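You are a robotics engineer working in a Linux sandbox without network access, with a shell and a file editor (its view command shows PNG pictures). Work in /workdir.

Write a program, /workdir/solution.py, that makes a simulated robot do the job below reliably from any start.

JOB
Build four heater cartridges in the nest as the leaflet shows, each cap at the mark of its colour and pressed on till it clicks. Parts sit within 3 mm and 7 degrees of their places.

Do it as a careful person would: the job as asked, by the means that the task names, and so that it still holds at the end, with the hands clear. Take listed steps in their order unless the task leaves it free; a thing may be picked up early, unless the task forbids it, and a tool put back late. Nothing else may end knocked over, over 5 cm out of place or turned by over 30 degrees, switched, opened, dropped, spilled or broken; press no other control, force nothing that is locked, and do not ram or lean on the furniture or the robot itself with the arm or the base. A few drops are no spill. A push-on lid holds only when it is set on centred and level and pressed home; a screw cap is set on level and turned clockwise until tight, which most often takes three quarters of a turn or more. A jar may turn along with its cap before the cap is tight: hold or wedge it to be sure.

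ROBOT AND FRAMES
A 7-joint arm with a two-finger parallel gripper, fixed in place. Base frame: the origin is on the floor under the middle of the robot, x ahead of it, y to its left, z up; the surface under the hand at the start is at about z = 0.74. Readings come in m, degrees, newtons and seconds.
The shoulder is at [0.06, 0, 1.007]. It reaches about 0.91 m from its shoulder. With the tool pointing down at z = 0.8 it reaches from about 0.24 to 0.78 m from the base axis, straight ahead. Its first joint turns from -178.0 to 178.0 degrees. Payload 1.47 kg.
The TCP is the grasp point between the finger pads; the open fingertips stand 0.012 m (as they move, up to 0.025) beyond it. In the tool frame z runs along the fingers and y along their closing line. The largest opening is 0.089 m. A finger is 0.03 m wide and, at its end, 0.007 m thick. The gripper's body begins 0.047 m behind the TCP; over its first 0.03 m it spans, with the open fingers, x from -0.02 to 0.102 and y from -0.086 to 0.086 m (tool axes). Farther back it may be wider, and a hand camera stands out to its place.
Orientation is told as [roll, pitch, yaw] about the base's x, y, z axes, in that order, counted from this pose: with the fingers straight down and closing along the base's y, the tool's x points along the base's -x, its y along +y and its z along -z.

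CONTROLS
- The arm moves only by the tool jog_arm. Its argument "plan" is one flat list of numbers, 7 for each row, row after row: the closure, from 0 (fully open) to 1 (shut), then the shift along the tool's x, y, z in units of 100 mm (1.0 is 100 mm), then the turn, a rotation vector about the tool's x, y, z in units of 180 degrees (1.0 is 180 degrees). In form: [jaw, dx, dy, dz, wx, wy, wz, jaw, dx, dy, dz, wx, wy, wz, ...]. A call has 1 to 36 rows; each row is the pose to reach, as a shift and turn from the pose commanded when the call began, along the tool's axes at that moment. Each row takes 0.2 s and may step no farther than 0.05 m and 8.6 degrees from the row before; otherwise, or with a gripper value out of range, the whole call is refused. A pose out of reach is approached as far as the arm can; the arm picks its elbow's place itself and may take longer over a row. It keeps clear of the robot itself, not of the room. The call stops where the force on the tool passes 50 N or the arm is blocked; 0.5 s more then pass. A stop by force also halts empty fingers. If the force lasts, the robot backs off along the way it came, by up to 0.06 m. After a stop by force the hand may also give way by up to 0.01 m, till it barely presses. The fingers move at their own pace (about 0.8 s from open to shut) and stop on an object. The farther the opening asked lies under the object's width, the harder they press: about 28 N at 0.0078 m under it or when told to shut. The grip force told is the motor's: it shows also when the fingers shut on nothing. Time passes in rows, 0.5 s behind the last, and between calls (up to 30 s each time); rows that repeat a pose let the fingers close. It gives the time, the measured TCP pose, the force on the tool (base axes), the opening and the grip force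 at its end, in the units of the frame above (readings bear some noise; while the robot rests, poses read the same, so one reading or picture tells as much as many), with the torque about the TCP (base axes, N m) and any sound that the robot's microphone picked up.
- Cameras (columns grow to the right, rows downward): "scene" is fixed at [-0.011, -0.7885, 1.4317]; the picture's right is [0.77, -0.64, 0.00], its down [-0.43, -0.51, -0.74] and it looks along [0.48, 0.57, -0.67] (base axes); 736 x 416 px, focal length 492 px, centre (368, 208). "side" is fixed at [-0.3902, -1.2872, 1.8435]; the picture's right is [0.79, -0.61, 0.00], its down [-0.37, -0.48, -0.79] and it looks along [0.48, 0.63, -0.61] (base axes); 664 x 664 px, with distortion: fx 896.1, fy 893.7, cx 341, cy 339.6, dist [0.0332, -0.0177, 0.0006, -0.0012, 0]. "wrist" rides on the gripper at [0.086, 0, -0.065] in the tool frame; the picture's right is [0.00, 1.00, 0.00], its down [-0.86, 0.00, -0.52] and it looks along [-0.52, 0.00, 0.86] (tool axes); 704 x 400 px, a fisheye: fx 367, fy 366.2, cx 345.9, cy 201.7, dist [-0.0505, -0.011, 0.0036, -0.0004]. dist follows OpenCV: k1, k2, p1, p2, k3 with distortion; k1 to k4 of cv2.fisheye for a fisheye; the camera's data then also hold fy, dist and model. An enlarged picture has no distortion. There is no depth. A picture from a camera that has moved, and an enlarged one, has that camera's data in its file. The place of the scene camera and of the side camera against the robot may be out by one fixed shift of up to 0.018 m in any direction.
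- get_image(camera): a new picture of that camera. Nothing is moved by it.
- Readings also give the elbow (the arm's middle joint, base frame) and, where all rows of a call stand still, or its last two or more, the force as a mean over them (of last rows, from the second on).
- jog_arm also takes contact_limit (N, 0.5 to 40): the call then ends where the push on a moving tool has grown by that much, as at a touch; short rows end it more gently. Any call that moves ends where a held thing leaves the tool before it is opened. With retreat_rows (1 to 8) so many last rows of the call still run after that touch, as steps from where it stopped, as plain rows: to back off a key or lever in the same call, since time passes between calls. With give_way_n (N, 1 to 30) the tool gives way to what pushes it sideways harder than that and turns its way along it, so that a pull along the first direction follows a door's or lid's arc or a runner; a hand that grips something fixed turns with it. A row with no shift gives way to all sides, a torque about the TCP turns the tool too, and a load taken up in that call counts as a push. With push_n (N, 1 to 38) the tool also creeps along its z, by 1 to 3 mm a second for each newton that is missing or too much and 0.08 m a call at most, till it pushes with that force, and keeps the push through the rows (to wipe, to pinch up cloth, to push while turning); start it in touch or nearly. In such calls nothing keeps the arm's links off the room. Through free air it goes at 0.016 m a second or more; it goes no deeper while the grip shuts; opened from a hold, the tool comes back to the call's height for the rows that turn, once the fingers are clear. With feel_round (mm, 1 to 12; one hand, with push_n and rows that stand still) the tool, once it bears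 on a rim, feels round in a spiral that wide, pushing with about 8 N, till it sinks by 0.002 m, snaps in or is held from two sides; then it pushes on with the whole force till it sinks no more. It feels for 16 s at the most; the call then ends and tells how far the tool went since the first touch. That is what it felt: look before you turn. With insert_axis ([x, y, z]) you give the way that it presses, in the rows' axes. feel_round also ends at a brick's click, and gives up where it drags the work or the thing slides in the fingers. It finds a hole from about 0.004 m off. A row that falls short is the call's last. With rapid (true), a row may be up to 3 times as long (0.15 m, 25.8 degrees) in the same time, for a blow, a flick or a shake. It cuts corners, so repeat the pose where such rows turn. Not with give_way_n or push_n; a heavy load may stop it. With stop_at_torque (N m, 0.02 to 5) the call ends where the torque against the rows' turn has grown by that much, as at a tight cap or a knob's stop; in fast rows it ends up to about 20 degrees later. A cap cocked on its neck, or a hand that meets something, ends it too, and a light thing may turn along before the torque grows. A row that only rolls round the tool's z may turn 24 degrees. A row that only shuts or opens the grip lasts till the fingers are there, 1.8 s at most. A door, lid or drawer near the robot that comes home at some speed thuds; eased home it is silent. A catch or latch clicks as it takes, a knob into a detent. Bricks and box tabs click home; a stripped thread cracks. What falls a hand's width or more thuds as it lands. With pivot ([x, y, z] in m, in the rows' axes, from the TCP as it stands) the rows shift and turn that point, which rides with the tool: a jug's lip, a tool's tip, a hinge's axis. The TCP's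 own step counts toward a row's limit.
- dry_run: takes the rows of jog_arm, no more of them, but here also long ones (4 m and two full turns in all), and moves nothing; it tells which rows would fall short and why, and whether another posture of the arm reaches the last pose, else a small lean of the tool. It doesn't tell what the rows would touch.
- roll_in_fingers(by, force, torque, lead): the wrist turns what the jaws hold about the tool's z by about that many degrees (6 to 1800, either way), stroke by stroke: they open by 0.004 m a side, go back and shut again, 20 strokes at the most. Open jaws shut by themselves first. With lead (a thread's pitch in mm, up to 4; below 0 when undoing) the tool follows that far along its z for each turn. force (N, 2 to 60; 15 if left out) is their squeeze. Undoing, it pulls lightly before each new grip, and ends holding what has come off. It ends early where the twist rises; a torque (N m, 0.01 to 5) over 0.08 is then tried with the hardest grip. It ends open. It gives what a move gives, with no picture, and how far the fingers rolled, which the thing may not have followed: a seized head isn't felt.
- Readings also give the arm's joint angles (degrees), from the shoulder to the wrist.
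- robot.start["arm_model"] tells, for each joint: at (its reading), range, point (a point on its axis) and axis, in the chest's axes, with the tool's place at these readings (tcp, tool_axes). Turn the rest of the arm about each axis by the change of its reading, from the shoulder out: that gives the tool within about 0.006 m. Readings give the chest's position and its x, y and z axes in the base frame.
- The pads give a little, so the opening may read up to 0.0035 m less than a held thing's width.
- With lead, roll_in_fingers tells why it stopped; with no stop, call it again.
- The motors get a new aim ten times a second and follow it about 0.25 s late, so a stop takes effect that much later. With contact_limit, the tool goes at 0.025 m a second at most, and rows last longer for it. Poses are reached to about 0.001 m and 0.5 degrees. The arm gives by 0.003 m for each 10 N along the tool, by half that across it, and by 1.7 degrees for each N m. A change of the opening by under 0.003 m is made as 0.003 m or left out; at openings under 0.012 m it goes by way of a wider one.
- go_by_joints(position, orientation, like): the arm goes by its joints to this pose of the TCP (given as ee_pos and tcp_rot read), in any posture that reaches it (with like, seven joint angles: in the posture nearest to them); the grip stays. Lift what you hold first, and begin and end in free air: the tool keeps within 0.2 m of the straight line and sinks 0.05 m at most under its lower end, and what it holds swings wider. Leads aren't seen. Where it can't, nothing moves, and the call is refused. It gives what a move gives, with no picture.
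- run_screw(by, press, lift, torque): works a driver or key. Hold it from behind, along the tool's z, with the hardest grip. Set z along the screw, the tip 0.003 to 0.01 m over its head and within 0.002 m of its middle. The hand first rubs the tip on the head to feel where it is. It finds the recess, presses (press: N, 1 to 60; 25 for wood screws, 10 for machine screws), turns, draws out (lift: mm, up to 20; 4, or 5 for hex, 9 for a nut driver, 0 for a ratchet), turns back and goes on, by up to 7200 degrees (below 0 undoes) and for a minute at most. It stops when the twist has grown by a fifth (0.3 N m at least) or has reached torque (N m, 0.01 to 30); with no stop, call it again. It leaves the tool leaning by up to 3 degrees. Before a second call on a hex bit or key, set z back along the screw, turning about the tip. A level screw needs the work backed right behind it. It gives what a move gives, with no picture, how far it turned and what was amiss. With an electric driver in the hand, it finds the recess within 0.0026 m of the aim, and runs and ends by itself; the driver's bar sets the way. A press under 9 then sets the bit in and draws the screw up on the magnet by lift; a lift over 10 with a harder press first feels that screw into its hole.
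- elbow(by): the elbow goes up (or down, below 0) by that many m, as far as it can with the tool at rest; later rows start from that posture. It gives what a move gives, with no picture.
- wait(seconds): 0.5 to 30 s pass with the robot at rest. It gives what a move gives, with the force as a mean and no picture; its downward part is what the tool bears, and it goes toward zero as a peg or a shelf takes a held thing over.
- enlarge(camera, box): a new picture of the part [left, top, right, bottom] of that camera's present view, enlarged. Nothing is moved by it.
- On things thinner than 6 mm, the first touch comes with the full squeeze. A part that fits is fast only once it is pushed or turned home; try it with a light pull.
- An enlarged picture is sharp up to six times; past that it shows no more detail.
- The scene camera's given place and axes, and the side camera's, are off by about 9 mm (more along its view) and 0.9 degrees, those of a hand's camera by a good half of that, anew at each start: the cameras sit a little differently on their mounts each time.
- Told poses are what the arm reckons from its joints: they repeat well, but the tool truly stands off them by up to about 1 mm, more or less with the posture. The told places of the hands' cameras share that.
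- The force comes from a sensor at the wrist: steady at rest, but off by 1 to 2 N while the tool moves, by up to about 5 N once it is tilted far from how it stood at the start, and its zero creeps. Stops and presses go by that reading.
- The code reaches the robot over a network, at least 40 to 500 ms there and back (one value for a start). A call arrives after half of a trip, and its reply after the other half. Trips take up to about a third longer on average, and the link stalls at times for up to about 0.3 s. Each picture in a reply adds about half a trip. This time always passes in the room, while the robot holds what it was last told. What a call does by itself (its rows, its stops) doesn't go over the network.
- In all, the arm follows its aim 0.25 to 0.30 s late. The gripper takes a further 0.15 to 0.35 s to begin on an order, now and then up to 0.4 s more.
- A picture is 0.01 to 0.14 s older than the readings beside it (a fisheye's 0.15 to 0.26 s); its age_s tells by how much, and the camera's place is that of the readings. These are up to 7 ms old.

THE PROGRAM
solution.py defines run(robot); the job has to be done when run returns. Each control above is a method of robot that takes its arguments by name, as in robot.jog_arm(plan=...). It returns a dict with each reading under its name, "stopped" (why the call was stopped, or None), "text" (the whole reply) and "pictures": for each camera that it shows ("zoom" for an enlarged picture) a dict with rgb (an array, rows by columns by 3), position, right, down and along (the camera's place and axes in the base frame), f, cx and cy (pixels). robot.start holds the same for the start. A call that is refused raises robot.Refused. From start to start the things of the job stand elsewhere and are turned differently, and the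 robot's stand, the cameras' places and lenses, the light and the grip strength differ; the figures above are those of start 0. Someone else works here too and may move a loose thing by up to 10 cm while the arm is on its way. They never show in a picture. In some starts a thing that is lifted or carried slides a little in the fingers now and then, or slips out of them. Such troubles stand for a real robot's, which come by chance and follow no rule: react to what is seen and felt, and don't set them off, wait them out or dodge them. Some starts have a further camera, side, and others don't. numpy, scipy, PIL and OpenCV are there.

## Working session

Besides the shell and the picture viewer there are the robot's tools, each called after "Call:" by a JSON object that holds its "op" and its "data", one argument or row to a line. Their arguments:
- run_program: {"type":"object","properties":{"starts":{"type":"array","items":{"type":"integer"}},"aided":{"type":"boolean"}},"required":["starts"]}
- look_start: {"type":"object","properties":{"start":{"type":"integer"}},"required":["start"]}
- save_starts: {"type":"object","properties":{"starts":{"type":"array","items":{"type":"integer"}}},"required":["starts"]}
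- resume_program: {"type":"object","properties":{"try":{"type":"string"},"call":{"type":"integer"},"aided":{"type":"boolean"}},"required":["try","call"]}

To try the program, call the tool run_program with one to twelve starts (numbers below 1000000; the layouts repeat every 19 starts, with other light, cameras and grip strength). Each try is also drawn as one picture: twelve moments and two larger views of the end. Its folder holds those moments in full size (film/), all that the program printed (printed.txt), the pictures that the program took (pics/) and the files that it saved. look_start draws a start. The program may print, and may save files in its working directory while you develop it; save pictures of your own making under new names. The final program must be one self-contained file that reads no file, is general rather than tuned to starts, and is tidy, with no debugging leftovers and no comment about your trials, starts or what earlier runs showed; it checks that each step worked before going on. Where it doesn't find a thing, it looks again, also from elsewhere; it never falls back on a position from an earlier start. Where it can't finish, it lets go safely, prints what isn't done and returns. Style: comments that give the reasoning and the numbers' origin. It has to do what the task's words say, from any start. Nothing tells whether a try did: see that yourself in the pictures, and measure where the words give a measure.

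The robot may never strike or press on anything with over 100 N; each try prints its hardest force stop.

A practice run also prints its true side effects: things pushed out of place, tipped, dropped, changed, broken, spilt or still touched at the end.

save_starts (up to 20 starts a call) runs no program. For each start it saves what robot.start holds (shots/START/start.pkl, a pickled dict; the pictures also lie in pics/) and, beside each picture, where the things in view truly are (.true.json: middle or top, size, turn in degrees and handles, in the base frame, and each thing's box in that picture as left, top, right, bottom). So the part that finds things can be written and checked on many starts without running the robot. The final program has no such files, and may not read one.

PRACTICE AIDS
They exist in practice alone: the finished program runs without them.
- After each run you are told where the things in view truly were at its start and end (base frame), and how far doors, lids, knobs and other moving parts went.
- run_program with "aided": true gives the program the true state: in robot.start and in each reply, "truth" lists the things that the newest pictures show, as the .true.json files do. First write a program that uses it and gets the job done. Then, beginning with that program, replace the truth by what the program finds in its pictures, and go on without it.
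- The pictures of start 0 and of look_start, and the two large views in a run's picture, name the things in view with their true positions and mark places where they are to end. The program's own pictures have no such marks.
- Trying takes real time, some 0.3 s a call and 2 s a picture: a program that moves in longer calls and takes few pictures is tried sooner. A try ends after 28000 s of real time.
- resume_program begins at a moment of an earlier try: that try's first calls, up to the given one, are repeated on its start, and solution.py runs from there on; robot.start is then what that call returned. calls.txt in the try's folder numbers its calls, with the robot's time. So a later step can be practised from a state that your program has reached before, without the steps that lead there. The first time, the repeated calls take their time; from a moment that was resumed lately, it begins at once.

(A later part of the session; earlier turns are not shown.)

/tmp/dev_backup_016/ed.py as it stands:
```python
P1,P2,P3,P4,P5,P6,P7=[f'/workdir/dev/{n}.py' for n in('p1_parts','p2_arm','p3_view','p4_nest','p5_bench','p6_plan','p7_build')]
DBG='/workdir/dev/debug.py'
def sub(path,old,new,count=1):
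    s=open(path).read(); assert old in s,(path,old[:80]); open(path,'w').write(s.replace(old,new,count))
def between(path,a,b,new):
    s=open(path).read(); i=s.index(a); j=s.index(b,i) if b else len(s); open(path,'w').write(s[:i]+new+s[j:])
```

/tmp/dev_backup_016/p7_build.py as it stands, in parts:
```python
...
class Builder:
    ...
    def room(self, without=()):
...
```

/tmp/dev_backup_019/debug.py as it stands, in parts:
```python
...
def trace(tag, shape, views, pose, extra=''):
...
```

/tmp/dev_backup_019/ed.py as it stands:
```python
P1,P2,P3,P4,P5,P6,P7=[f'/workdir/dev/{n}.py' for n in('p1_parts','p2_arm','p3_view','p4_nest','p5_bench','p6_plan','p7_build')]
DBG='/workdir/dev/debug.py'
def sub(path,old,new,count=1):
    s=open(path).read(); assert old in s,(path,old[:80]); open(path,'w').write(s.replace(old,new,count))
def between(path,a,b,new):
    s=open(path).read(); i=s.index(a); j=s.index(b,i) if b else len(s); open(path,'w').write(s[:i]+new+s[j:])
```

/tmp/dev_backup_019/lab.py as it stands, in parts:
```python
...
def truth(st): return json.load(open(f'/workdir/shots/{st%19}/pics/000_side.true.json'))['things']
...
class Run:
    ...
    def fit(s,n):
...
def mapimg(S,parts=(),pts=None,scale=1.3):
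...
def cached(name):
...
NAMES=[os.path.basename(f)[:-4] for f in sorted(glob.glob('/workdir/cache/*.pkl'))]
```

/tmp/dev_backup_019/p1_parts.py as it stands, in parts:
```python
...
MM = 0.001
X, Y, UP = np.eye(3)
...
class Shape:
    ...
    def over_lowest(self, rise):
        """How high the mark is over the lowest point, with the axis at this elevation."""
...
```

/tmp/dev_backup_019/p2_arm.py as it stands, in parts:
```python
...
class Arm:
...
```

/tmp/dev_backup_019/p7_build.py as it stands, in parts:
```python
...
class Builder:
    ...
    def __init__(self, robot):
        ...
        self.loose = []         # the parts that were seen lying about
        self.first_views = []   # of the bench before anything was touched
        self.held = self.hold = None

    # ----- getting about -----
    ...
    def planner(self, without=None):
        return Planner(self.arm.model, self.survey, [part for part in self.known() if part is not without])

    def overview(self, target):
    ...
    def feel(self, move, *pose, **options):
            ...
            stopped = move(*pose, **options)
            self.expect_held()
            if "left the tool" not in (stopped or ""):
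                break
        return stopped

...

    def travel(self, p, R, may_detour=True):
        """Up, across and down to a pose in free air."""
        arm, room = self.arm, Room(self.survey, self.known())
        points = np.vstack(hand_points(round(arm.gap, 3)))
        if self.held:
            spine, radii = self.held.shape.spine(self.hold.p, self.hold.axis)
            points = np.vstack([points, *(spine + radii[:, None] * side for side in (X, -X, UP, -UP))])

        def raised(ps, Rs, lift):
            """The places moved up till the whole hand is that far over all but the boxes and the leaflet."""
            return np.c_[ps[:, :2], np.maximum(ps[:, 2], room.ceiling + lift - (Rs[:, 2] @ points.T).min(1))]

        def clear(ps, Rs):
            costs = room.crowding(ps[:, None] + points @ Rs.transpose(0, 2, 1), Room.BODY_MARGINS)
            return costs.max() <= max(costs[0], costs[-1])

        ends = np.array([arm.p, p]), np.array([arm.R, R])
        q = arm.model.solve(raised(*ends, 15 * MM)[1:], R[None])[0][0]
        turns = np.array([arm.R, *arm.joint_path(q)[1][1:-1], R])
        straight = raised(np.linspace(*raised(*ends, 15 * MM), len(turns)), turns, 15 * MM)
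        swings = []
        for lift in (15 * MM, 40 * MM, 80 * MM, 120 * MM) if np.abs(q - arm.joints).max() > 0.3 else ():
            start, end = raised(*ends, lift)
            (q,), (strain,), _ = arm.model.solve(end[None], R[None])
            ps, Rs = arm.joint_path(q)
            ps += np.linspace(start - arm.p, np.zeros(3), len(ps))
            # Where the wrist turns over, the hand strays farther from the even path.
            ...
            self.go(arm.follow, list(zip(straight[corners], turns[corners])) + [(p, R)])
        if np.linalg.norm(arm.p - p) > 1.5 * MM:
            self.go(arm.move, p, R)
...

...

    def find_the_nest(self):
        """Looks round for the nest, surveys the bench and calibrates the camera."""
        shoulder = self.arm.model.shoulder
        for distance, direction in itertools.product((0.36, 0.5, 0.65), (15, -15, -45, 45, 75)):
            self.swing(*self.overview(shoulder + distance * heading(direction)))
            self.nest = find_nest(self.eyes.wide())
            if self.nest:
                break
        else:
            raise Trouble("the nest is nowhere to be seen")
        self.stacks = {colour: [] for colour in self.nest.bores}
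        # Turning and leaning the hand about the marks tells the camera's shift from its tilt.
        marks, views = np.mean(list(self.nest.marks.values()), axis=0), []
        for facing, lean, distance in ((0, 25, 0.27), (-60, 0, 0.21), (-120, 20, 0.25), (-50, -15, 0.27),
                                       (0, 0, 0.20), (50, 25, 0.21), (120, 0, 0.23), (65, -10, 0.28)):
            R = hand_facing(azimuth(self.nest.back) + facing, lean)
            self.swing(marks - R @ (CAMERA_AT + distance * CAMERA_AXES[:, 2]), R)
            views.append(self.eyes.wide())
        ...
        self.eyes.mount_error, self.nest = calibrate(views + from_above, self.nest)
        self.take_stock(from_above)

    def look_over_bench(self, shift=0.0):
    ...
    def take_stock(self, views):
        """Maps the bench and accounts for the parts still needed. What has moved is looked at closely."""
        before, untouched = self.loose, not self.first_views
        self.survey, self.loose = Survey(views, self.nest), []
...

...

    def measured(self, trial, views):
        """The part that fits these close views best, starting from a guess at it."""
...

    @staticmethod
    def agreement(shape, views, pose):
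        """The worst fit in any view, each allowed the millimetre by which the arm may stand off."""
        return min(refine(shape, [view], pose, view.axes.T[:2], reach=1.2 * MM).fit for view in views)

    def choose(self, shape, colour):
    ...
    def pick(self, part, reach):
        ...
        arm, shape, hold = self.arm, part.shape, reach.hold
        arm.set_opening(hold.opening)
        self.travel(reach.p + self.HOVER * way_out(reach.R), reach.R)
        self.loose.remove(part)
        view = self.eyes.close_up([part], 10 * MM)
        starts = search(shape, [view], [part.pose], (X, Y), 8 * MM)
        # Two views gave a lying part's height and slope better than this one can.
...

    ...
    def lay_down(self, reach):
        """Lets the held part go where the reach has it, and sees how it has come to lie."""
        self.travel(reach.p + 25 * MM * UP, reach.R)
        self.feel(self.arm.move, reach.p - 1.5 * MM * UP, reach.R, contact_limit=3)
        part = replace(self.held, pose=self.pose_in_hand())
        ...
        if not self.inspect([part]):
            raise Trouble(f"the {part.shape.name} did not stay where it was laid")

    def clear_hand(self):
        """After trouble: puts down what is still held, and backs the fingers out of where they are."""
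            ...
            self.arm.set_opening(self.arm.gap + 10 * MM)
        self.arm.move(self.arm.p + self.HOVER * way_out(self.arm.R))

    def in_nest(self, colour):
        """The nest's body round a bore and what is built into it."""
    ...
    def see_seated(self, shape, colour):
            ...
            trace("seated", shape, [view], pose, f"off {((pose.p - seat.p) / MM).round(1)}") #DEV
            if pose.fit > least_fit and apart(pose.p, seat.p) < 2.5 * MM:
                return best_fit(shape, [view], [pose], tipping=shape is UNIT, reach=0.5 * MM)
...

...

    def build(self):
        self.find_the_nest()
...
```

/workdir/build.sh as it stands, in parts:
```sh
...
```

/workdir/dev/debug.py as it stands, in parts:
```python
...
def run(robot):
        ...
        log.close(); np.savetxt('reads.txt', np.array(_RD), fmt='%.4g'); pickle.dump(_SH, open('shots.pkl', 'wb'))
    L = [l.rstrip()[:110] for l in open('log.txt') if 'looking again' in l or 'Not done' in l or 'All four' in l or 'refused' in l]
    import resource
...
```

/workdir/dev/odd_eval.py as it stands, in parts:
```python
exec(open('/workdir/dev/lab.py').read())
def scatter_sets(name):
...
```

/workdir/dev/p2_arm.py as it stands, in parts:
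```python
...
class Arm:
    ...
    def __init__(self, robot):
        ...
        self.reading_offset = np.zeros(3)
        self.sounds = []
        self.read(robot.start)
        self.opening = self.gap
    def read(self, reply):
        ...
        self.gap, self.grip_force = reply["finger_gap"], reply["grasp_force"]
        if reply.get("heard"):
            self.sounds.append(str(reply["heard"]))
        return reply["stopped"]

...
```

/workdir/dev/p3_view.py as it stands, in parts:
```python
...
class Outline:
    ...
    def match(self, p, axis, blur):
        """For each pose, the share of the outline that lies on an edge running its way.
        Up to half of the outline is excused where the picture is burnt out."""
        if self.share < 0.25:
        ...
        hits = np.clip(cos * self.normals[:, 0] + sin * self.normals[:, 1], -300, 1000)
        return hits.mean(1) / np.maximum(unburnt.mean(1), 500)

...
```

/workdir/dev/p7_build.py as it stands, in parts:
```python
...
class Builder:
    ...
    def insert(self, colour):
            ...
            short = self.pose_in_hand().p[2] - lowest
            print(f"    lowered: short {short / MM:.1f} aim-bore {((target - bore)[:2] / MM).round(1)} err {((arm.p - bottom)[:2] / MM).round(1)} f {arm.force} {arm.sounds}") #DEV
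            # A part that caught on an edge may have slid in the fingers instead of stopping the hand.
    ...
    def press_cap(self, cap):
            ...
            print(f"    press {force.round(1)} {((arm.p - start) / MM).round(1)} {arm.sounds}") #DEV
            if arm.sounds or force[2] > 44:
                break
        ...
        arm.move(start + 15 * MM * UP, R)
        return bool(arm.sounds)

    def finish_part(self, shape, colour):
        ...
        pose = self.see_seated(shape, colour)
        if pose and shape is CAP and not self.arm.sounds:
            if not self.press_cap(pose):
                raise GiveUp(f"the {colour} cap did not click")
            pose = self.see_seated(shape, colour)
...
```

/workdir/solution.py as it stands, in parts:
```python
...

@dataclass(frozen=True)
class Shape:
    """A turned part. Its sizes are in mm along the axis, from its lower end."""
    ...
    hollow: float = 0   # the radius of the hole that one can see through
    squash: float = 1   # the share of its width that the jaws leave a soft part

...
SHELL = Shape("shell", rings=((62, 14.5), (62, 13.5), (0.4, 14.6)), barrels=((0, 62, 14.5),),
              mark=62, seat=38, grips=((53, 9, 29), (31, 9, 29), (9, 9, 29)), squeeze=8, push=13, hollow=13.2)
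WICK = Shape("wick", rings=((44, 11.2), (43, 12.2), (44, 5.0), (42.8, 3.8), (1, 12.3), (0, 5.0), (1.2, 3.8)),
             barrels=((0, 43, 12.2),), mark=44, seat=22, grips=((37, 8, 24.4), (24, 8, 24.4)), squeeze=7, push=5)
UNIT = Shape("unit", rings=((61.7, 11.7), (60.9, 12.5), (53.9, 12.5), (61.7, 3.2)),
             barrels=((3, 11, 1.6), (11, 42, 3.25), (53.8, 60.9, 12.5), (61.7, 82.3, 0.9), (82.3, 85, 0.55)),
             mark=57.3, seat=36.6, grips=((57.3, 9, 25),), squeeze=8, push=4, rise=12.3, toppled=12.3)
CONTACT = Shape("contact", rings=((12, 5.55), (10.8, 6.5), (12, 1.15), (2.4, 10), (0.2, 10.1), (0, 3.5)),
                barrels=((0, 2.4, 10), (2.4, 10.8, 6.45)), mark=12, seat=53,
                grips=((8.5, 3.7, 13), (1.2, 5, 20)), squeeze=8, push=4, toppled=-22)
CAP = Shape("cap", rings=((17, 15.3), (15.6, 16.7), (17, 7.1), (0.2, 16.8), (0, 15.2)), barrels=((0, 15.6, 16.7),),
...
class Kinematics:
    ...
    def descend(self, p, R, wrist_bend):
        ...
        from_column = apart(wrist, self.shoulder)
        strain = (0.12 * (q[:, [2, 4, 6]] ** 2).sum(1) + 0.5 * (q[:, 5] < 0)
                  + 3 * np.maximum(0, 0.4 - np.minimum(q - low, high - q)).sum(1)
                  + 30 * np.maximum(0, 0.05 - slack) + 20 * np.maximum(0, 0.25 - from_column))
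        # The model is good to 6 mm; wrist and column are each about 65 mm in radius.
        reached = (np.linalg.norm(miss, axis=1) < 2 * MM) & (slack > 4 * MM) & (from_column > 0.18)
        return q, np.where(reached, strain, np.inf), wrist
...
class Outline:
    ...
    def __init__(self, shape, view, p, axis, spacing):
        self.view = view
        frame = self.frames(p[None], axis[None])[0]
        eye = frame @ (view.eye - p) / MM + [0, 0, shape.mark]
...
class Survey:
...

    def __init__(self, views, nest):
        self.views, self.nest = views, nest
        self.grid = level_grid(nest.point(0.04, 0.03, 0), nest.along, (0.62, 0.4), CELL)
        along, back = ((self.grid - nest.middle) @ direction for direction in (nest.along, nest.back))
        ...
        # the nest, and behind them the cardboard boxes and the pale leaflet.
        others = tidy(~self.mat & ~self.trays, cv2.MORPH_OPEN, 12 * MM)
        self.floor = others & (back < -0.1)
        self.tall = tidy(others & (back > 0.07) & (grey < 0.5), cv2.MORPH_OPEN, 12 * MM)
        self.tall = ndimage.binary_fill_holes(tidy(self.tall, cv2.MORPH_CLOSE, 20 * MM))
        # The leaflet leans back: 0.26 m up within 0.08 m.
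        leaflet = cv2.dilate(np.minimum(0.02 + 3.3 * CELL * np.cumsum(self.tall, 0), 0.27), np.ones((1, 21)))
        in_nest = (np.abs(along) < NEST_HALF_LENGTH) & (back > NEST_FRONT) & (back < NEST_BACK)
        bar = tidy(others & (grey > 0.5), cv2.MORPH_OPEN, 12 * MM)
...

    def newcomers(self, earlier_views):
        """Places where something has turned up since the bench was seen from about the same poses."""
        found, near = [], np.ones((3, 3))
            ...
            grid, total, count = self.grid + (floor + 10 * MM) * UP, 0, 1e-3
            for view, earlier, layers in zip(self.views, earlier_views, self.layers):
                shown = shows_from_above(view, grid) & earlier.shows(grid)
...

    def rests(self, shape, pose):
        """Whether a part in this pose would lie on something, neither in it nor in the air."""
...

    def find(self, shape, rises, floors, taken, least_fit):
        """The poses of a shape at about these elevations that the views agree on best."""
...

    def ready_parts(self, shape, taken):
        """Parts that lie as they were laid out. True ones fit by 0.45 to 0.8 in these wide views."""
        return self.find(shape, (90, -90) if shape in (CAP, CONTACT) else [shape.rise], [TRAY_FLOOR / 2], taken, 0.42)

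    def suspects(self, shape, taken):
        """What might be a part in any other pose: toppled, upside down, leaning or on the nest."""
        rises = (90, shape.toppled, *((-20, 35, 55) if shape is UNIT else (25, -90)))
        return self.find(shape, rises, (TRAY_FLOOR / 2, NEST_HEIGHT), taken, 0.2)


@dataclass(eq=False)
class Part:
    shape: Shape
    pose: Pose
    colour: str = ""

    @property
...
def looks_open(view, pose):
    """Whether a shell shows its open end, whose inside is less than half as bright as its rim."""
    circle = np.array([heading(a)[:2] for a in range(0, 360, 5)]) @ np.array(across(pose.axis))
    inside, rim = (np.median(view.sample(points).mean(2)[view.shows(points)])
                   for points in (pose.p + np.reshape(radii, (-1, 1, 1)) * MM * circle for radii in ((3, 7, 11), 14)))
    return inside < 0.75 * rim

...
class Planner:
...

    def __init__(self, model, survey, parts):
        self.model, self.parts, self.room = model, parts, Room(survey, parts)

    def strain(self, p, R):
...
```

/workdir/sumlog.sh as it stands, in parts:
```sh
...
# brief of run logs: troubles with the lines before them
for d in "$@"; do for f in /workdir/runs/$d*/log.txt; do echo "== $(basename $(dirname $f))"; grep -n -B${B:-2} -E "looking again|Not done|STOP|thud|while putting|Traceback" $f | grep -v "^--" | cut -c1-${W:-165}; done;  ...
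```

View /tmp/a.png

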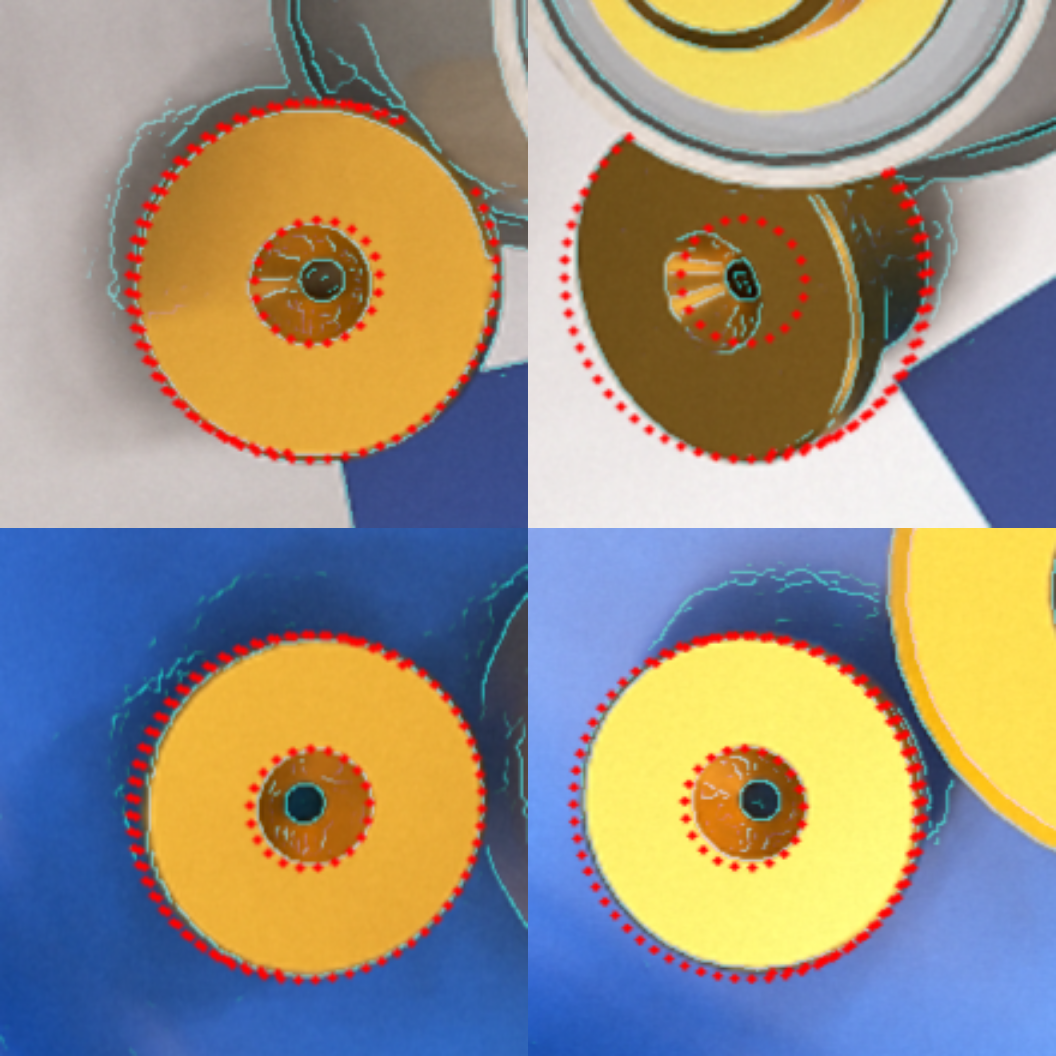

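```bash
cd /workdir && cat > /tmp/t.py <<'E'
exec(open('dev/lab.py').read())
r=Run('019_start13')
for rings in (((2.4,10),(0.2,10.1),(0,3.5)),((2.4,10),(0.4,10.0),(0,3.25)),((2.4,10),(0.4,10.0),(0,9.7),(0,3.25)),((2.2,10),(0,9.8),(0,3.25)),((2.0,10),(0,9.7),(0,3.2))):
    sh=replace(CONTACT,rings=CONTACT.rings[:3]+rings); out=[]
    for run,n in (('13',199),('13',209),('13',223),('12',243),('12',251)):
        rr=r if run=='13' else Run('019_start12')
        _,vs,p=rr.fit(n); q=best_fit(sh,vs,[p,replace(p,axis=-UP,p=at_height(p.p-sh.to_middle*p.axis,0.744))],reach=2*MM)
        out.append(f"{Builder.agreement(sh,vs,q):.2f} z{q.p[2]:.4f} t{angle_between(q.axis,UP):.0f}")
    rr=Run('015_start3'); up=[]
    for n,f in rr.fits.items():
        if f['shape']=='contact' and f['tag'] in ('pick','held','seated'):
            _,vs,p=rr.fit(n); up.append(best_fit(sh,vs,[p],tipping=False,reach=.7*MM).fit)
    print(rings,out,np.round([np.mean(up),np.min(up)],2))
E
python3 /tmp/t.py
```

```text
((2.4, 10), (0.2, 10.1), (0, 3.5)) ['0.55 z0.7439 t169', '0.67 z0.7388 t175', '0.65 z0.7420 t171', '0.68 z0.7723 t151', '0.70 z0.7707 t150'] [0.85 0.76]
((2.4, 10), (0.4, 10.0), (0, 3.25)) ['0.59 z0.7443 t171', '0.82 z0.7379 t178', '0.74 z0.7412 t177', '0.73 z0.7725 t152', '0.76 z0.7707 t151'] [0.85 0.74]
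((2.4, 10), (0.4, 10.0), (0, 9.7), (0, 3.25)) ['0.69 z0.7442 t179', '0.66 z0.7365 t176', '0.71 z0.7412 t178', '0.77 z0.7725 t152', '0.76 z0.7708 t150'] [0.85 0.75]
((2.2, 10), (0, 9.8), (0, 3.25)) ['0.72 z0.7442 t178', '0.67 z0.7365 t176', '0.73 z0.7411 t177', '0.73 z0.7726 t151', '0.72 z0.7704 t151'] [0.84 0.74]
((2.0, 10), (0, 9.7), (0, 3.2)) ['0.69 z0.7444 t179', '0.65 z0.7370 t174', '0.66 z0.7419 t176', '0.70 z0.7720 t154', '0.69 z0.7703 t153'] [0.79 0.66]
```

```bash
cd /workdir && python3 - <<'E'
exec(open('/workdir/dev/ed.py').read())
# --- parts
sub(P1,"(2.4, 10), (0.2, 10.1), (0, 3.5)),","(2.4, 10), (0.4, 10), (0, 9.7), (0, 3.25)),")
sub(P1,'''CONTACT = Shape("contact", rings=((12, 5.55), (10.8, 6.5), (12, 1.15), (2.4, 10), (0.4, 10), (0, 9.7), (0, 3.25)),
''','''CONTACT = Shape("contact",
                rings=((12, 5.55), (10.8, 6.5), (12, 1.15), (2.4, 10), (0.4, 10), (0, 9.7), (0, 3.25)),
''')
sub(P1,'''    squash: float = 1 ''','''    white: bool = False     # whether its edges can vanish in a burnt-out picture
    squash: float = 1 ''')
sub(P1,"squeeze=8, push=13, hollow=13.2)","squeeze=8, push=13,\n              hollow=13.2, white=True)")
sub(P1,"squeeze=7, push=5)","squeeze=7, push=5,\n             white=True)")
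sub(P1,"rise=12.3, toppled=12.3)","rise=12.3, toppled=12.3,\n             white=True)")
sub(P3,'''        self.view = view
        frame =''','''        self.view, self.least_shown = view, 500 if shape.white else 1000
        frame =''')
sub(P3,"Up to half of the outline is excused","Up to half of a white part's outline is excused")
sub(P3,"np.maximum(unburnt.mean(1), 500)","np.maximum(unburnt.mean(1), self.least_shown)")
# --- arm: the pole
sub(P2,'''        strain = (0.12''','''        # A pole stands at the rear left of the robot's plate; the arm meets it when the wrist gets behind x = -0.02.
        from_pole = np.where(wrist[:, 1] > 0.3, wrist[:, 0] + 0.02, 1)
        strain = (0.12''')
sub(P2,'''20 * np.maximum(0, 0.25 - from_column))''','''20 * np.maximum(0, 0.25 - from_column)
                  + 10 * np.maximum(0, 0.12 - from_pole))''')
sub(P2,'''        reached = (np.linalg.norm(miss, axis=1) < 2 * MM) & (slack > 4 * MM) & (from_column > 0.18)''',
'''        reached = (np.linalg.norm(miss, axis=1) < 2 * MM) & (slack > 4 * MM) & (from_column > 0.18) & (from_pole > 0)''')
# --- survey
sub(P5,'''    def __init__(self, views, nest):
        self.views, self.nest = views, nest
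''','''    def __init__(self, views, nest, first=None):
        """first is the survey of the bench before anything was touched."""
        self.views, self.nest, self.first = views, nest, first or self
''')
sub(P5,'''        others = tidy(~self.mat & ~self.trays, cv2.MORPH_OPEN, 12 * MM)
''','''        others = tidy(~self.mat & ~self.trays, cv2.MORPH_OPEN, 12 * MM)
        if first:
            # What has turned up since is a stray part, unless it covers twice as much as a lying shell.
            new = ndimage.label(tidy(others & ~first.others, cv2.MORPH_OPEN, 4 * MM))[0]
            others &= first.others | (new > 0) & (np.bincount(new.ravel())[new] * CELL ** 2 > 0.004)
        self.others = others
''')
sub(P5,'''    def newcomers(self, earlier_views):
        """Places where something has turned up since the bench was seen from about the same poses."""''','''    def newcomers(self):
        """Places where something has turned up since the first survey, which had about the same views."""''')
sub(P5,"zip(self.views, earlier_views, self.layers)","zip(self.views, self.first.views, self.layers)")
between(P5,'''    def rests(self''','''    def find(self''','''    def clearance(self, shape, pose, extreme):
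        """How high a part in this pose is over the ground, whose steps are only known to 6 mm."""
        points, radii = shape.spine(pose.p, pose.axis)
        ground = extreme(np.where(self.floor, 0, self.heights), 7)[self.cells(points)]
        return (points[:, 2] - radii * np.linalg.norm(pose.axis[:2]) - ground).min()

    def rests(self, shape, pose):
        """Whether a part in this pose would lie on something, neither in it nor in the air."""
        return (self.clearance(shape, pose, ndimage.minimum_filter) > -6 * MM
                and self.clearance(shape, pose, ndimage.maximum_filter) < 6 * MM)

    def settled(self, shape, pose):
        """The pose set down on the ground, as the arm's own error can put two views 8 mm out in height."""
        drop = self.clearance(shape, pose, ndimage.minimum_filter)
        return replace(pose, p=pose.p - drop * UP) if abs(drop) < 9 * MM else pose

''')
between(P5,'''    def ready_parts(self''','''

@dataclass(eq=False)''','''    def ready_parts(self, shape, taken):
        """Parts that lie as they were laid out. True ones fit by 0.4 to 0.8 in these wide views."""
        rises = (90, -90) if shape in (CAP, CONTACT) else [shape.rise]
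        return self.find(shape, rises, [TRAY_FLOOR / 2], taken, 0.35)

    def suspects(self, shape, taken):
        """What might be a part in any other pose: toppled, upside down, leaning or on the nest."""
        rises = (90, shape.toppled, *((-20, 25, 37, 48, 60) if shape is UNIT else (25, -90)))
        return self.find(shape, rises, (TRAY_FLOOR / 2, NEST_HEIGHT), taken, 0.2)

    def slim(self):
        """Frees the memory that only the search for parts needs."""
        self.layers = self.levels = None
        for view in self.views:
            view.edge_maps.clear()
''')
sub(P5,'''whose inside is less than half as bright as its rim."""''','''whose inside is less than half as bright as its rim.
    In glare the rim can't get brighter than white, so a tenth less has to do."""''')
sub(P5,"return inside < 0.75 * rim","return inside < 0.9 * rim")
# --- planner
sub(P6,'''    def __init__(self, model, survey, parts):
        self.model, self.parts, self.room = model, parts, Room(survey, parts)
''','''    def __init__(self, model, survey, parts, failures):
        self.model, self.parts, self.failures = model, parts, failures
        self.room = Room(survey, parts)
''')
sub(P6,'''    @staticmethod
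    def priced(room, hold, p, R, costs):
        """These poses of the tool as reaches; crowding and a lean of the hand add to their costs."""
        costs = costs + room.hand_crowding(p, R, hold.opening) + 2.5 * (1 + R[:, 2, 2]) ** 2
''','''    def priced(self, room, hold, p, R, costs):
        """These poses of the tool as reaches. Crowding and a lean of the hand add to their
        costs, and so does being within 20 mm and 25 degrees of a reach that has failed."""
        costs = costs + room.hand_crowding(p, R, hold.opening) + 2.5 * (1 + R[:, 2, 2]) ** 2
        for failed in self.failures:
            costs = costs + 2 * ((apart(p, failed.p) < 20 * MM) & ((R * failed.R).sum((1, 2)) > 2.8))
''')
sub(P6,'''@dataclass
class Hold:''','''class Passage:
    """How the hand, with what it holds, gets over the things on the bench."""

    def __init__(self, room, arm, load):
        self.room, self.arm = room, arm
        self.points = np.vstack([*hand_points(round(arm.gap, 3)), *load])

    def raised(self, ps, Rs, lift):
        """The places moved up till the whole hand is that far over all but the boxes and the leaflet."""
        return np.c_[ps[:, :2], np.maximum(ps[:, 2], self.room.ceiling + lift - (Rs[:, 2] @ self.points.T).min(1))]

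    def ends(self, p, R, lift):
        return self.raised(np.array([self.arm.p, p]), np.array([self.arm.R, R]), lift)

    def clear(self, ps, Rs):
        """Whether the way is nowhere more crowded than at its ends."""
        costs = self.room.crowding(ps[:, None] + self.points @ Rs.transpose(0, 2, 1), Room.BODY_MARGINS)
        return costs.max() <= max(costs[0], costs[-1])

    def swing(self, p, R):
        """The lowest safe way by the joints to over a pose: its start, its end and the posture there."""
        arm = self.arm
        for lift in (15 * MM, 40 * MM, 80 * MM, 120 * MM):
            start, end = self.ends(p, R, lift)
            (q,), (strain,), _ = arm.model.solve(end[None], R[None])
            ps, Rs = arm.joint_path(q)
            ps += np.linspace(start - arm.p, np.zeros(3), len(ps))
            # Where the wrist turns over, the hand strays farther from the even path.
            spare = 38 * MM if np.abs(q - arm.joints)[4:6].max() > 1 else 8 * MM
            if strain < np.inf and np.all(self.raised(ps, Rs, spare) == ps) and self.clear(ps, Rs):
                return start, end, q
        return None


@dataclass
class Hold:''')
between(P7,'''    def travel(self''','''        if np.linalg.norm(arm.p - p) > 1.5 * MM:''','''    def travel(self, p, R, may_detour=True):
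        """Up, across and down to a pose in free air."""
        arm, shoulder, load = self.arm, self.arm.model.shoulder, []
        if self.held:
            spine, radii = self.held.shape.spine(self.hold.p, self.hold.axis)
            load = [spine + radii[:, None] * side for side in (X, -X, UP, -UP)]
        passage = Passage(Room(self.survey, self.known()), arm, load)
        start, end = passage.ends(p, R, 15 * MM)
        q = arm.model.solve(end[None], R[None])[0][0]
        turns = np.array([arm.R, *arm.joint_path(q)[1][1:-1], R])
        straight = passage.raised(np.linspace(start, end, len(turns)), turns, 15 * MM)
        near = np.abs(q - arm.joints).max() < 0.3
        swing = None if near else passage.swing(p, R)
        if swing:
            start, end, q = swing
            if start[2] > arm.p[2] + 2 * MM:
                self.go(arm.move, start)
            self.go(arm.swing, end, R, q)
        elif may_detour and not (passage.clear(straight, turns) and apart(straight, shoulder).min() > 0.24):
            between = azimuth(arm.p + p - 2 * shoulder)
            self.travel(at_height(shoulder + 0.4 * heading(between), BENCH + 0.25), hand_facing(between), False)
            self.travel(p, R, False)
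        else:
            corners = [0, -1] if near else slice(None)
            self.go(arm.follow, [*zip(straight[corners], turns[corners]), (p, R)])
''')
sub(P7,'''        self.first_views = []   # of the bench before anything was touched
        self.held = self.hold = None
''','''        self.failures = []      # reaches that did not work out
        self.held = self.hold = None
        self.in_work = None     # the shape and the colour being built in
''')
sub(P7,'''        return Planner(self.arm.model, self.survey, [part for part in self.known() if part is not without])
''','''        parts = [part for part in self.known() if part is not without]
        return Planner(self.arm.model, self.survey, parts, self.failures)

    def around(self, point):
        """The known things that may hide a part at this point."""
        things = self.loose + [part for colour in self.stacks for part in self.in_nest(colour)]
        return [part for part in things if apart(part.middle, point) < 0.1]
''')
between(P7,'''    def find_the_nest(self''','''        # Turning and leaning''','''    def find_the_nest(self):
        """Looks round till the nest is found and the camera calibrated on it."""
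        problem = "the nest is nowhere to be seen"
        for distance, direction in itertools.product((0.36, 0.5, 0.65), (15, -15, -45, 45, 75)):
            try:
                self.swing(*self.overview(self.arm.model.shoulder + distance * heading(direction)))
                self.nest = find_nest(self.eyes.wide())
                if self.nest:
                    return self.calibrate_on_nest()
            except Trouble as trouble:
                problem = str(trouble)
                self.arm.move(at_height(self.arm.p, BENCH + self.OVERVIEW))
        raise GiveUp(problem)

    def calibrate_on_nest(self):
        """Gives the pictures of the whole bench that were taken on the way."""
''')
sub(P7,'''        self.take_stock(from_above)
''','''        self.stacks = {colour: [] for colour in self.nest.bores}
        return from_above
''')
between(P7,'''        before, untouched = self.loose''','''    def measured(self''','''        before, first = self.loose, self.survey and self.survey.first
        self.survey, self.loose = Survey(views, self.nest, first), []
        doubtful = []
        for shape in (CAP, SHELL, WICK, CONTACT, UNIT):
            others = []
            for part in self.survey.ready_parts(shape, self.known() + doubtful) if self.lacking(shape) else []:
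                same = [old for old in before if old.shape is shape and apart(old.pose.p, part.pose.p) < 5 * MM
                        and angle_between(old.pose.axis, part.pose.axis) < 15]
                laid_out = not first and part.upright and self.survey.trays[self.survey.cells(part.pose.p)]
                if self.lacking(shape) and (same or laid_out):
                    self.loose += same[:1] or [part]
                else:
                    others.append(part)
            doubtful += others[:self.lacking(shape)]
        for trials in itertools.chain(([part] for part in doubtful), self.hiding_places()):
            if trials:
                self.inspect(trials)
        self.survey.slim()

    def hiding_places(self):
        """While parts are lacking: for one likely place after the other, what might lie there."""
        def at(spot):
            return [Part(shape, Pose(spot + shape.to_middle * UP, UP)) for shape in STEPS if self.lacking(shape)]

        def unknown(spot):
            return not any(part.covers(spot) for part in self.known())

        if any(map(self.lacking, STEPS)) and self.in_work:
            yield from map(at, itertools.islice(filter(unknown, self.survey.newcomers()), 6))
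            # Caught in the mouth of the bore that it was meant for.
            shape, colour = self.in_work
            yield at(self.nest.bores[colour] + ((shape.seat + 25) * MM - shape.to_middle) * UP)
        for shape in STEPS:
            for part in self.survey.suspects(shape, self.known())[:6] if self.lacking(shape) else []:
                yield [part] if self.lacking(shape) and unknown(part.middle) else []

    def inspect(self, trials):
        """Looks closely, from two sides, at a place where one of these parts may be, and books what is there."""
        middle, views = trials[0].middle, []
        sideways = np.cross(UP, unit_vector(at_height(middle - self.arm.model.shoulder, 0)))
        for side in (0.09, -0.09):
            self.travel(*self.overview(middle + side * sideways))
            views.append(self.eyes.close_up(trials, 35 * MM))
            views[-1].in_the_way = self.around(middle)
        part = max((self.measured(trial, views) for trial in trials), key=lambda part: part.pose.fit)
        trace("inspect", part.shape, views, part.pose) #DEV
        if self.believable(part):
            self.loose.insert(0, part)
        return part in self.loose

    def believable(self, part):
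        """What is built or booked already has round edges too, and must not be taken for another part."""
        under = [other for other in self.known() if other.covers(part.middle)]
        twin = any(other.shape is part.shape and np.linalg.norm(other.middle - part.middle) < 10 * MM
                   for other in under)
        sunk = any(apart(other.pose.p, part.middle) < 12 * MM and part.middle[2] < other.pose.p[2]
                   for stack in self.stacks.values() for other in stack
                   if len(stack) != STEPS.index(part.shape) or part.pose.axis[2] < 0.9)
        cardboard = self.survey.clearance(part.shape, part.pose, ndimage.minimum_filter) < -NEST_HEIGHT
        return part.pose.fit > (0.6 if under else self.GOOD_FIT) and not (twin or sunk or cardboard)

''')
sub(P7,'''        arm.set_opening(hold.opening)
        self.travel(reach.p + self.HOVER * way_out(reach.R), reach.R)
        self.loose.remove(part)
        view = self.eyes.close_up([part], 10 * MM)
''','''        self.failures.append(reach)     # till it has worked
        arm.set_opening(hold.opening)
        self.travel(reach.p + self.HOVER * way_out(reach.R), reach.R)
        self.loose.remove(part)
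        view = self.eyes.close_up([part], 10 * MM)
        view.in_the_way = self.around(part.middle)
''')
sub(P7,'''        self.expect_held()
        self.go(arm.move, p + self.HOVER * way_out(R), R)
''','''        self.expect_held()
        self.failures.pop()
        self.go(arm.move, p + self.HOVER * way_out(R), R)
''')
sub(P7,'''        self.travel(reach.p + 25 * MM * UP, reach.R)
''','''        self.failures.append(reach)     # till it has worked
        self.travel(reach.p + 25 * MM * UP, reach.R)
''')
sub(P7,'''            raise Trouble(f"the {part.shape.name} did not stay where it was laid")
''','''            raise Trouble(f"the {part.shape.name} did not stay where it was laid")
        self.failures.pop()
''')
sub(P7,'''        self.arm.move(self.arm.p + self.HOVER * way_out(self.arm.R))

    def in_nest''','''        if self.arm.move(self.arm.p + self.HOVER * way_out(self.arm.R)):
            # Rows are blocked close to the robot's own body, from where its joints still find a way.
            above = self.arm.p + 0.15 * UP
            self.swing(above, hand_facing(azimuth(above - self.arm.model.shoulder)))

    def in_nest''')
sub(P7,'''            if pose.fit > least_fit and apart(pose.p, seat.p) < 2.5 * MM:''','''            if pose.fit > least_fit and apart(pose.p, seat.p) < 2.5 * MM and (shape is not SHELL or looks_open(view, pose)):''')
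between(P7,'''    def build(self''',None,'''    def build_in(self, shape, colour):
        """Keeps at one part till it is in. After any trouble it finds out anew where things are."""
        self.in_work, troubled = (shape, colour), False
        for _ in range(self.ATTEMPTS):
            try:
                if troubled:
                    self.clear_hand()
                    self.arm.sounds.clear()
                    # A part that slipped out over its bore may well have fallen into it.
                    if self.finish_part(shape, colour):
                        return
                    self.take_stock(self.look_over_bench())
                    troubled = False
                self.fit_part(shape, colour)
                if colour not in self.missing(shape):
                    return
            except Trouble as trouble:
                print(f"{colour} {shape.name}: {trouble}; looking again")
                troubled = True
        self.clear_hand()
        raise GiveUp(f"it is not in after {self.ATTEMPTS} attempts")

    def build(self):
        self.take_stock(self.find_the_nest())
        for step, shape in enumerate(STEPS):
            # From the right: a unit goes in with the hand on its side, over the shells still empty.
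            for colour, stack in reversed(self.stacks.items()):
                try:
                    if len(stack) == step:
                        self.build_in(shape, colour)
                except GiveUp as reason:
                    print(f"{colour} {shape.name}: given up, as {reason}")

    def report(self):
        undone = {colour: [shape.name for shape in STEPS[len(self.stacks.get(colour, ())):]] for colour in HUES}
        for colour, names in undone.items():
            if names:
                print(f"Not done: the {colour} cartridge lacks its {', '.join(names)}.")
        if not any(undone.values()):
            print("All four cartridges are built.")


def run(robot):
    builder = Builder(robot)
    try:
        builder.build()
    except (Trouble, GiveUp) as reason:
        print(f"Stopped, as {reason}")
    builder.put_down()
    builder.arm.move(at_height(builder.arm.p, BENCH + builder.OVERVIEW))
    builder.report()
''')
between(P7,'''    def clear_hand(self''','''        if self.arm.move(self.arm.p + self.HOVER''','''    def put_down(self):
        """Frees the fingers of what they still hold: on a free spot if they can, else right below."""
        for _ in range(2):
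            try:
                if self.held:
                    planner = self.planner()
                    laying = planner.laying(self.hold, planner.lies(self.held.shape))
                    if laying.cost < np.inf:
                        self.lay_down(laying)
            except Trouble as trouble:
                print(f"while putting a part down: {trouble}")
        if self.held:
            self.arm.move(at_height(self.arm.p, self.nest.bench), contact_limit=3)
            self.held = None
            self.arm.set_opening(self.arm.gap + 10 * MM)

    def clear_hand(self):
        """After trouble: puts down what is still held, and backs the fingers out of where they are."""
        self.put_down()
''')
sub(DBG,"or 'refused' in l]","or 'refused' in l or 'given up' in l or 'Stopped' in l]")
sub('/workdir/sumlog.sh',"Not done|","Not done|given up|Stopped|")
E
sed -i 's/cardboard = self.survey.clearance/inside = self.survey.clearance/; s/(twin or sunk or cardboard)/(twin or sunk or inside)/' dev/p7_build.py; ./build.sh && python3 -m pyflakes solution.py 2>/dev/null | head
```

```text
1853 solution.py
```

```bash
cd /workdir && cat runs/01[2-9]_*/log.txt | grep heard | awk '{$NF="";print}' | sort | uniq -c; python3 - <<'E'
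exec(open('/workdir/dev/ed.py').read())
sub(P2,"        self.sounds = []\n","        self.clicked = False\n")
sub(P2,'''        if reply.get("heard"):
            self.sounds.append(str(reply["heard"]))
''','''        self.clicked |= any(word in str(reply.get("heard")) for word in ("snap", "click"))
''')
s=open(P7).read()
s=s.replace(" {arm.sounds}"," {arm.clicked}").replace("if arm.sounds or force","if arm.clicked or force").replace("return bool(arm.sounds)","return arm.clicked").replace("not self.arm.sounds","not self.arm.clicked")
s=s.replace("                    self.arm.sounds.clear()\n","").replace("        self.arm.sounds.clear()\n","")
s=s.replace("self.in_work, troubled = (shape, colour), False","self.in_work, self.arm.clicked, troubled = (shape, colour), False, False")
s=s.replace('raise GiveUp(f"the {colour} cap did not click")','raise GiveUp("it does not click")')
open(P7,'w').write(s)
E
grep -n sounds dev/p*.py; ./build.sh; cat > /tmp/t.py <<'E'
exec(open('dev/lab.py').read())
class B(Builder):
    def __init__(s,nest): s.nest=nest; s.survey=None; s.stacks={c:[] for c in nest.bores}; s.loose=[]; s.in_work=None; s.log=[]
    def inspect(s,trials):
        p=trials[0]; ok=any(np.linalg.norm(np.array(t['centre'])-p.middle)<0.012 and p.shape.name in t['name'] for t in s.T)
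        s.log.append(f"{p.shape.name[:2]}{p.pose.fit:.2f}{'' if ok else 'X'}")
        if ok: s.loose.append(p)
for n in sys.argv[1:] or NAMES:
    V,nest=cached(n); b=B(nest); b.T=truth(int(n.split('start')[1])); t=time.time(); b.take_stock(V)
    bad=[(p.shape.name,p.middle.round(3)) for p in b.loose if p.shape is not CAP and not any(np.linalg.norm(np.array(t['centre'])-p.middle)<0.012 and p.shape.name in t['name'] for t in b.T)]
    print(n,len(b.loose),b.log,bad,f'{time.time()-t:.0f}s',flush=True)
E
cp /tmp/t.py dev/stock_eval.py; (python3 dev/stock_eval.py 012_start0 012_start2 014_start1 014_start4 014_start5 014_start6 014_start7 015_start11 015_start15 & python3 dev/stock_eval.py 019_start10 019_start14 015_start17 015_start18 015_start3 015_start8 016_start12 016_start13 016_start16 016_start9; wait)
```

```text
     40 heard snap 
     32 heard thud 
1850 solution.py
012_start0 20 ['un0.52', 'un0.51', 'un0.49', 'un0.49'] [] 15s
012_start2 20 ['un0.60', 'un0.54', 'un0.52', 'un0.52'] [] 16s
014_start1 20 ['un0.52', 'un0.52', 'un0.49', 'un0.45'] [] 15s
014_start4 20 ['un0.56', 'un0.56', 'un0.55', 'un0.51'] [] 15s
019_start10 20 ['un0.52', 'un0.49', 'un0.48', 'un0.45'] [] 63s
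014_start5 20 ['un0.59', 'un0.56', 'un0.51', 'un0.48'] [] 16s
019_start14 20 ['un0.66', 'un0.57', 'un0.53', 'un0.52'] [] 16s
014_start6 20 ['un0.57', 'un0.57', 'un0.56', 'un0.54'] [] 15s
015_start17 20 ['un0.57', 'un0.56', 'un0.56', 'un0.54'] [] 14s
014_start7 20 ['un0.57', 'un0.55', 'un0.49', 'un0.48'] [] 15s
015_start18 20 ['un0.60', 'un0.58', 'un0.58', 'un0.57'] [] 14s
015_start3 20 ['un0.57', 'un0.54', 'un0.52', 'un0.48'] [] 15s
015_start8 20 ['un0.60', 'un0.60', 'un0.56', 'un0.55'] [] 14s
016_start12 20 ['un0.59', 'un0.58', 'un0.58', 'un0.56'] [] 16s
016_start13 20 ['un0.55', 'un0.54', 'un0.53', 'un0.45'] [] 16s
015_start11 19 ['un0.64', 'un0.50', 'un0.37', 'un0.35X', 'un0.31X', 'un0.29X', 'un0.29X', 'un0.27X', 'un0.21X'] [] 65s
016_start16 20 ['un0.58', 'un0.55', 'un0.53', 'un0.52'] [] 15s
016_start9 20 ['un0.59', 'un0.54', 'un0.53', 'un0.52'] [] 15s
015_start15 20 ['un0.58', 'un0.56', 'un0.55', 'un0.49', 'co0.59', 'co0.50'] [] 32s
```

```bash
cd /workdir && grep -m2 -B5 stock runs/015_start11/log.txt | cut -c1-200; grep "^unit" runs/015_start11/log.txt | cut -c1-100; grep -m1 stock runs/015_start15/log.txt | cut -c1-200; cat > /tmp/t.py <<'E'
exec(open('dev/lab.py').read())
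for n,sh in (('015_start11',UNIT),('015_start15',CONTACT)):
    V,nest=cached(n); S=Survey(V,nest); taken=[]
    print([t['centre'] for t in truth(int(n.split('start')[1])) if sh.name in t['name']])
    for s in (CAP,SHELL,WICK,CONTACT,UNIT):
        f=S.ready_parts(s,taken); print(s.name,[(p.middle[:2].round(3).tolist(),round(p.pose.fit,2),int(p.pose.axis[2])) for p in f[:7]]); taken+=f[:4]
    cv2.imwrite(f'/tmp/m{sh.name}.png',mapimg(S,taken,pts=S.spots(0.002,sh.over_lowest(sh.rise),sh is not UNIT),scale=2))
E
python3 /tmp/t.py 2>/dev/null
```

```text
stock [('shell', [0.74, 0.73, 0.64, 0.55]), ('wick', [0.65, 0.65, 0.65, 0.61]), ('unit', [0.64, 0.49, 0.37]), ('contact', [0.67, 0.64, 0.62, 0.56]), ('cap', [0.8, 0.75, 0.71, 0.68])] 66s nest [ 0.4926
--
wick red: at [0.4791 0.1784 0.7832] [0. 0. 1.] fit 0.61 tilt -0 [ 0.  0. 10.] cost 0.0 
  #38 t276 pick wick fit 0.06 p [0.4755 0.1929 0.7792] off-vertical 0.0 
red wick: the wick is no longer where it was seen; looking again
  #39 t280 seated wick fit 0.12 p [ 0.493  -0.0412  0.795 ] off-vertical 0.0 off [0.5 1.1 3.8]
  #40 t280 seated wick fit 0.58 p [ 0.4982 -0.0421  0.8244] off-vertical 0.0 off [ 5.7  0.3 33.2]
stock [('shell', []), ('wick', [0.72]), ('unit', [0.63, 0.61, 0.59, 0.5]), ('contact', [0.67, 0.66, 0.64, 0.64]), ('cap', [0.79, 0.75, 0.71, 0.69])] 23s nest [ 0.4926 -0.1294  0.7691] err [-5.6 -0.1 -
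unit blue: at [ 0.6775 -0.5492  0.7521] [0.96 0.18 0.19] fit 0.64 tilt -0 [ 0.  0. 32.] cost 1.7 lay
unit blue: at [0.3252 0.3557 0.7521] [0.03 0.98 0.2 ] fit 0.59 tilt 60 [ 4.  0. 18.] cost 0.8 
unit green: at [ 0.6473 -0.2729  0.7523] [ 0.08 -0.97  0.21] fit 0.61 tilt 70 [ 0.  0. 21.] cost 1.8
unit yellow: at [ 0.6091 -0.1366  0.7521] [0.58 0.79 0.21] fit 0.53 tilt 80 [ 0.  0. 21.] cost 1.5 
unit red: at [ 0.5882 -0.0647  0.7521] [ 0.91 -0.36  0.21] fit 0.67 tilt 80 [ 0.  0. 16.] cost 0.4 
stock [('shell', [0.69, 0.63, 0.61, 0.6]), ('wick', [0.59, 0.58, 0.56, 0.54]), ('unit', [0.59, 0.56, 0.55, 0.49]), ('contact', [0.6, 0.59]), ('cap', [0.73, 0.71, 0.69, 0.67])] 90s nest [0.5108 0.2556 
[[0.576, -0.06, 0.75], [0.601, -0.148, 0.75], [0.664, -0.553, 0.75], [0.647, -0.26, 0.75]]
cap [([0.448, -0.555], 0.8, 1), ([0.437, -0.502], 0.75, 1), ([0.427, -0.449], 0.71, 1), ([0.418, -0.395], 0.68, 1), ([0.558, 0.241], 0.37, 1)]
shell [([0.569, 0.133], 0.74, 1), ([0.558, 0.186], 0.73, 1), ([0.56, 0.242], 0.64, 1), ([0.552, 0.295], 0.55, 1)]
wick [([0.491, 0.125], 0.65, 1), ([0.475, 0.288], 0.65, 1), ([0.476, 0.233], 0.65, 1), ([0.479, 0.178], 0.61, 1)]
contact [([0.379, -0.565], 0.68, 1), ([0.359, -0.458], 0.65, 1), ([0.371, -0.511], 0.62, 1), ([0.359, -0.404], 0.56, 1)]
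unit [([0.664, -0.552], 0.64, 0), ([0.601, -0.148], 0.5, 0), ([0.572, -0.057], 0.37, 0)]
[[0.578, 0.014, 0.75], [0.615, -0.026, 0.75], [0.66, -0.056, 0.75], [0.702, -0.09, 0.75]]
cap [([0.745, -0.039], 0.73, 1), ([0.702, -0.007], 0.71, 1), ([0.616, 0.059], 0.69, 1), ([0.659, 0.026], 0.67, 1), ([0.305, 0.479], 0.39, 1)]
shell [([0.35, 0.39], 0.69, 1), ([0.323, 0.437], 0.63, 1), ([0.308, 0.49], 0.61, 1), ([0.282, 0.539], 0.6, 1)]
wick [([0.279, 0.359], 0.59, 1), ([0.251, 0.406], 0.57, 1), ([0.231, 0.456], 0.56, 1), ([0.213, 0.508], 0.54, 1)]
contact [([0.615, -0.028], 0.61, 1), ([0.578, 0.013], 0.6, 1)]
unit [([0.881, -0.059], 0.58, 0), ([0.418, 0.076], 0.56, 0), ([0.522, 0.117], 0.55, 0), ([0.653, 0.252], 0.49, 0)]
```

```bash
cd /workdir && rm -f /tmp/a.png && python3 -c "
exec(open('dev/lab.py').read())
a,b=cv2.imread('/tmp/munit.png'),cv2.imread('/tmp/mcontact.png')
V,nest=cached('015_start11'); S=Survey(V,nest); vs=S.best_views(np.array([0.647,-0.26,0.75])); 
V2,nest2=cached('015_start15'); S2=Survey(V2,nest2); vs2=S2.best_views(np.array([0.68,-0.07,0.75]))
def crop(v,c): return cv2.resize(cv2.getRectSubPix(np.ascontiguousarray(v.rgb[...,::-1]),(160,120),tuple(map(float,v.project(np.array(c))))),None,fx=2.5,fy=2.5)
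top=np.hstack([a[150:650,500:1100],b[200:700,640:1240]])
mid=np.hstack([crop(v,[0.647,-0.26,0.75]) for v in vs]); low=np.hstack([crop(v,[0.68,-0.07,0.75]) for v in vs2])
cv2.imwrite('/tmp/a.png',np.vstack([top,mid,low]))
"
```

```text
(no output)
```

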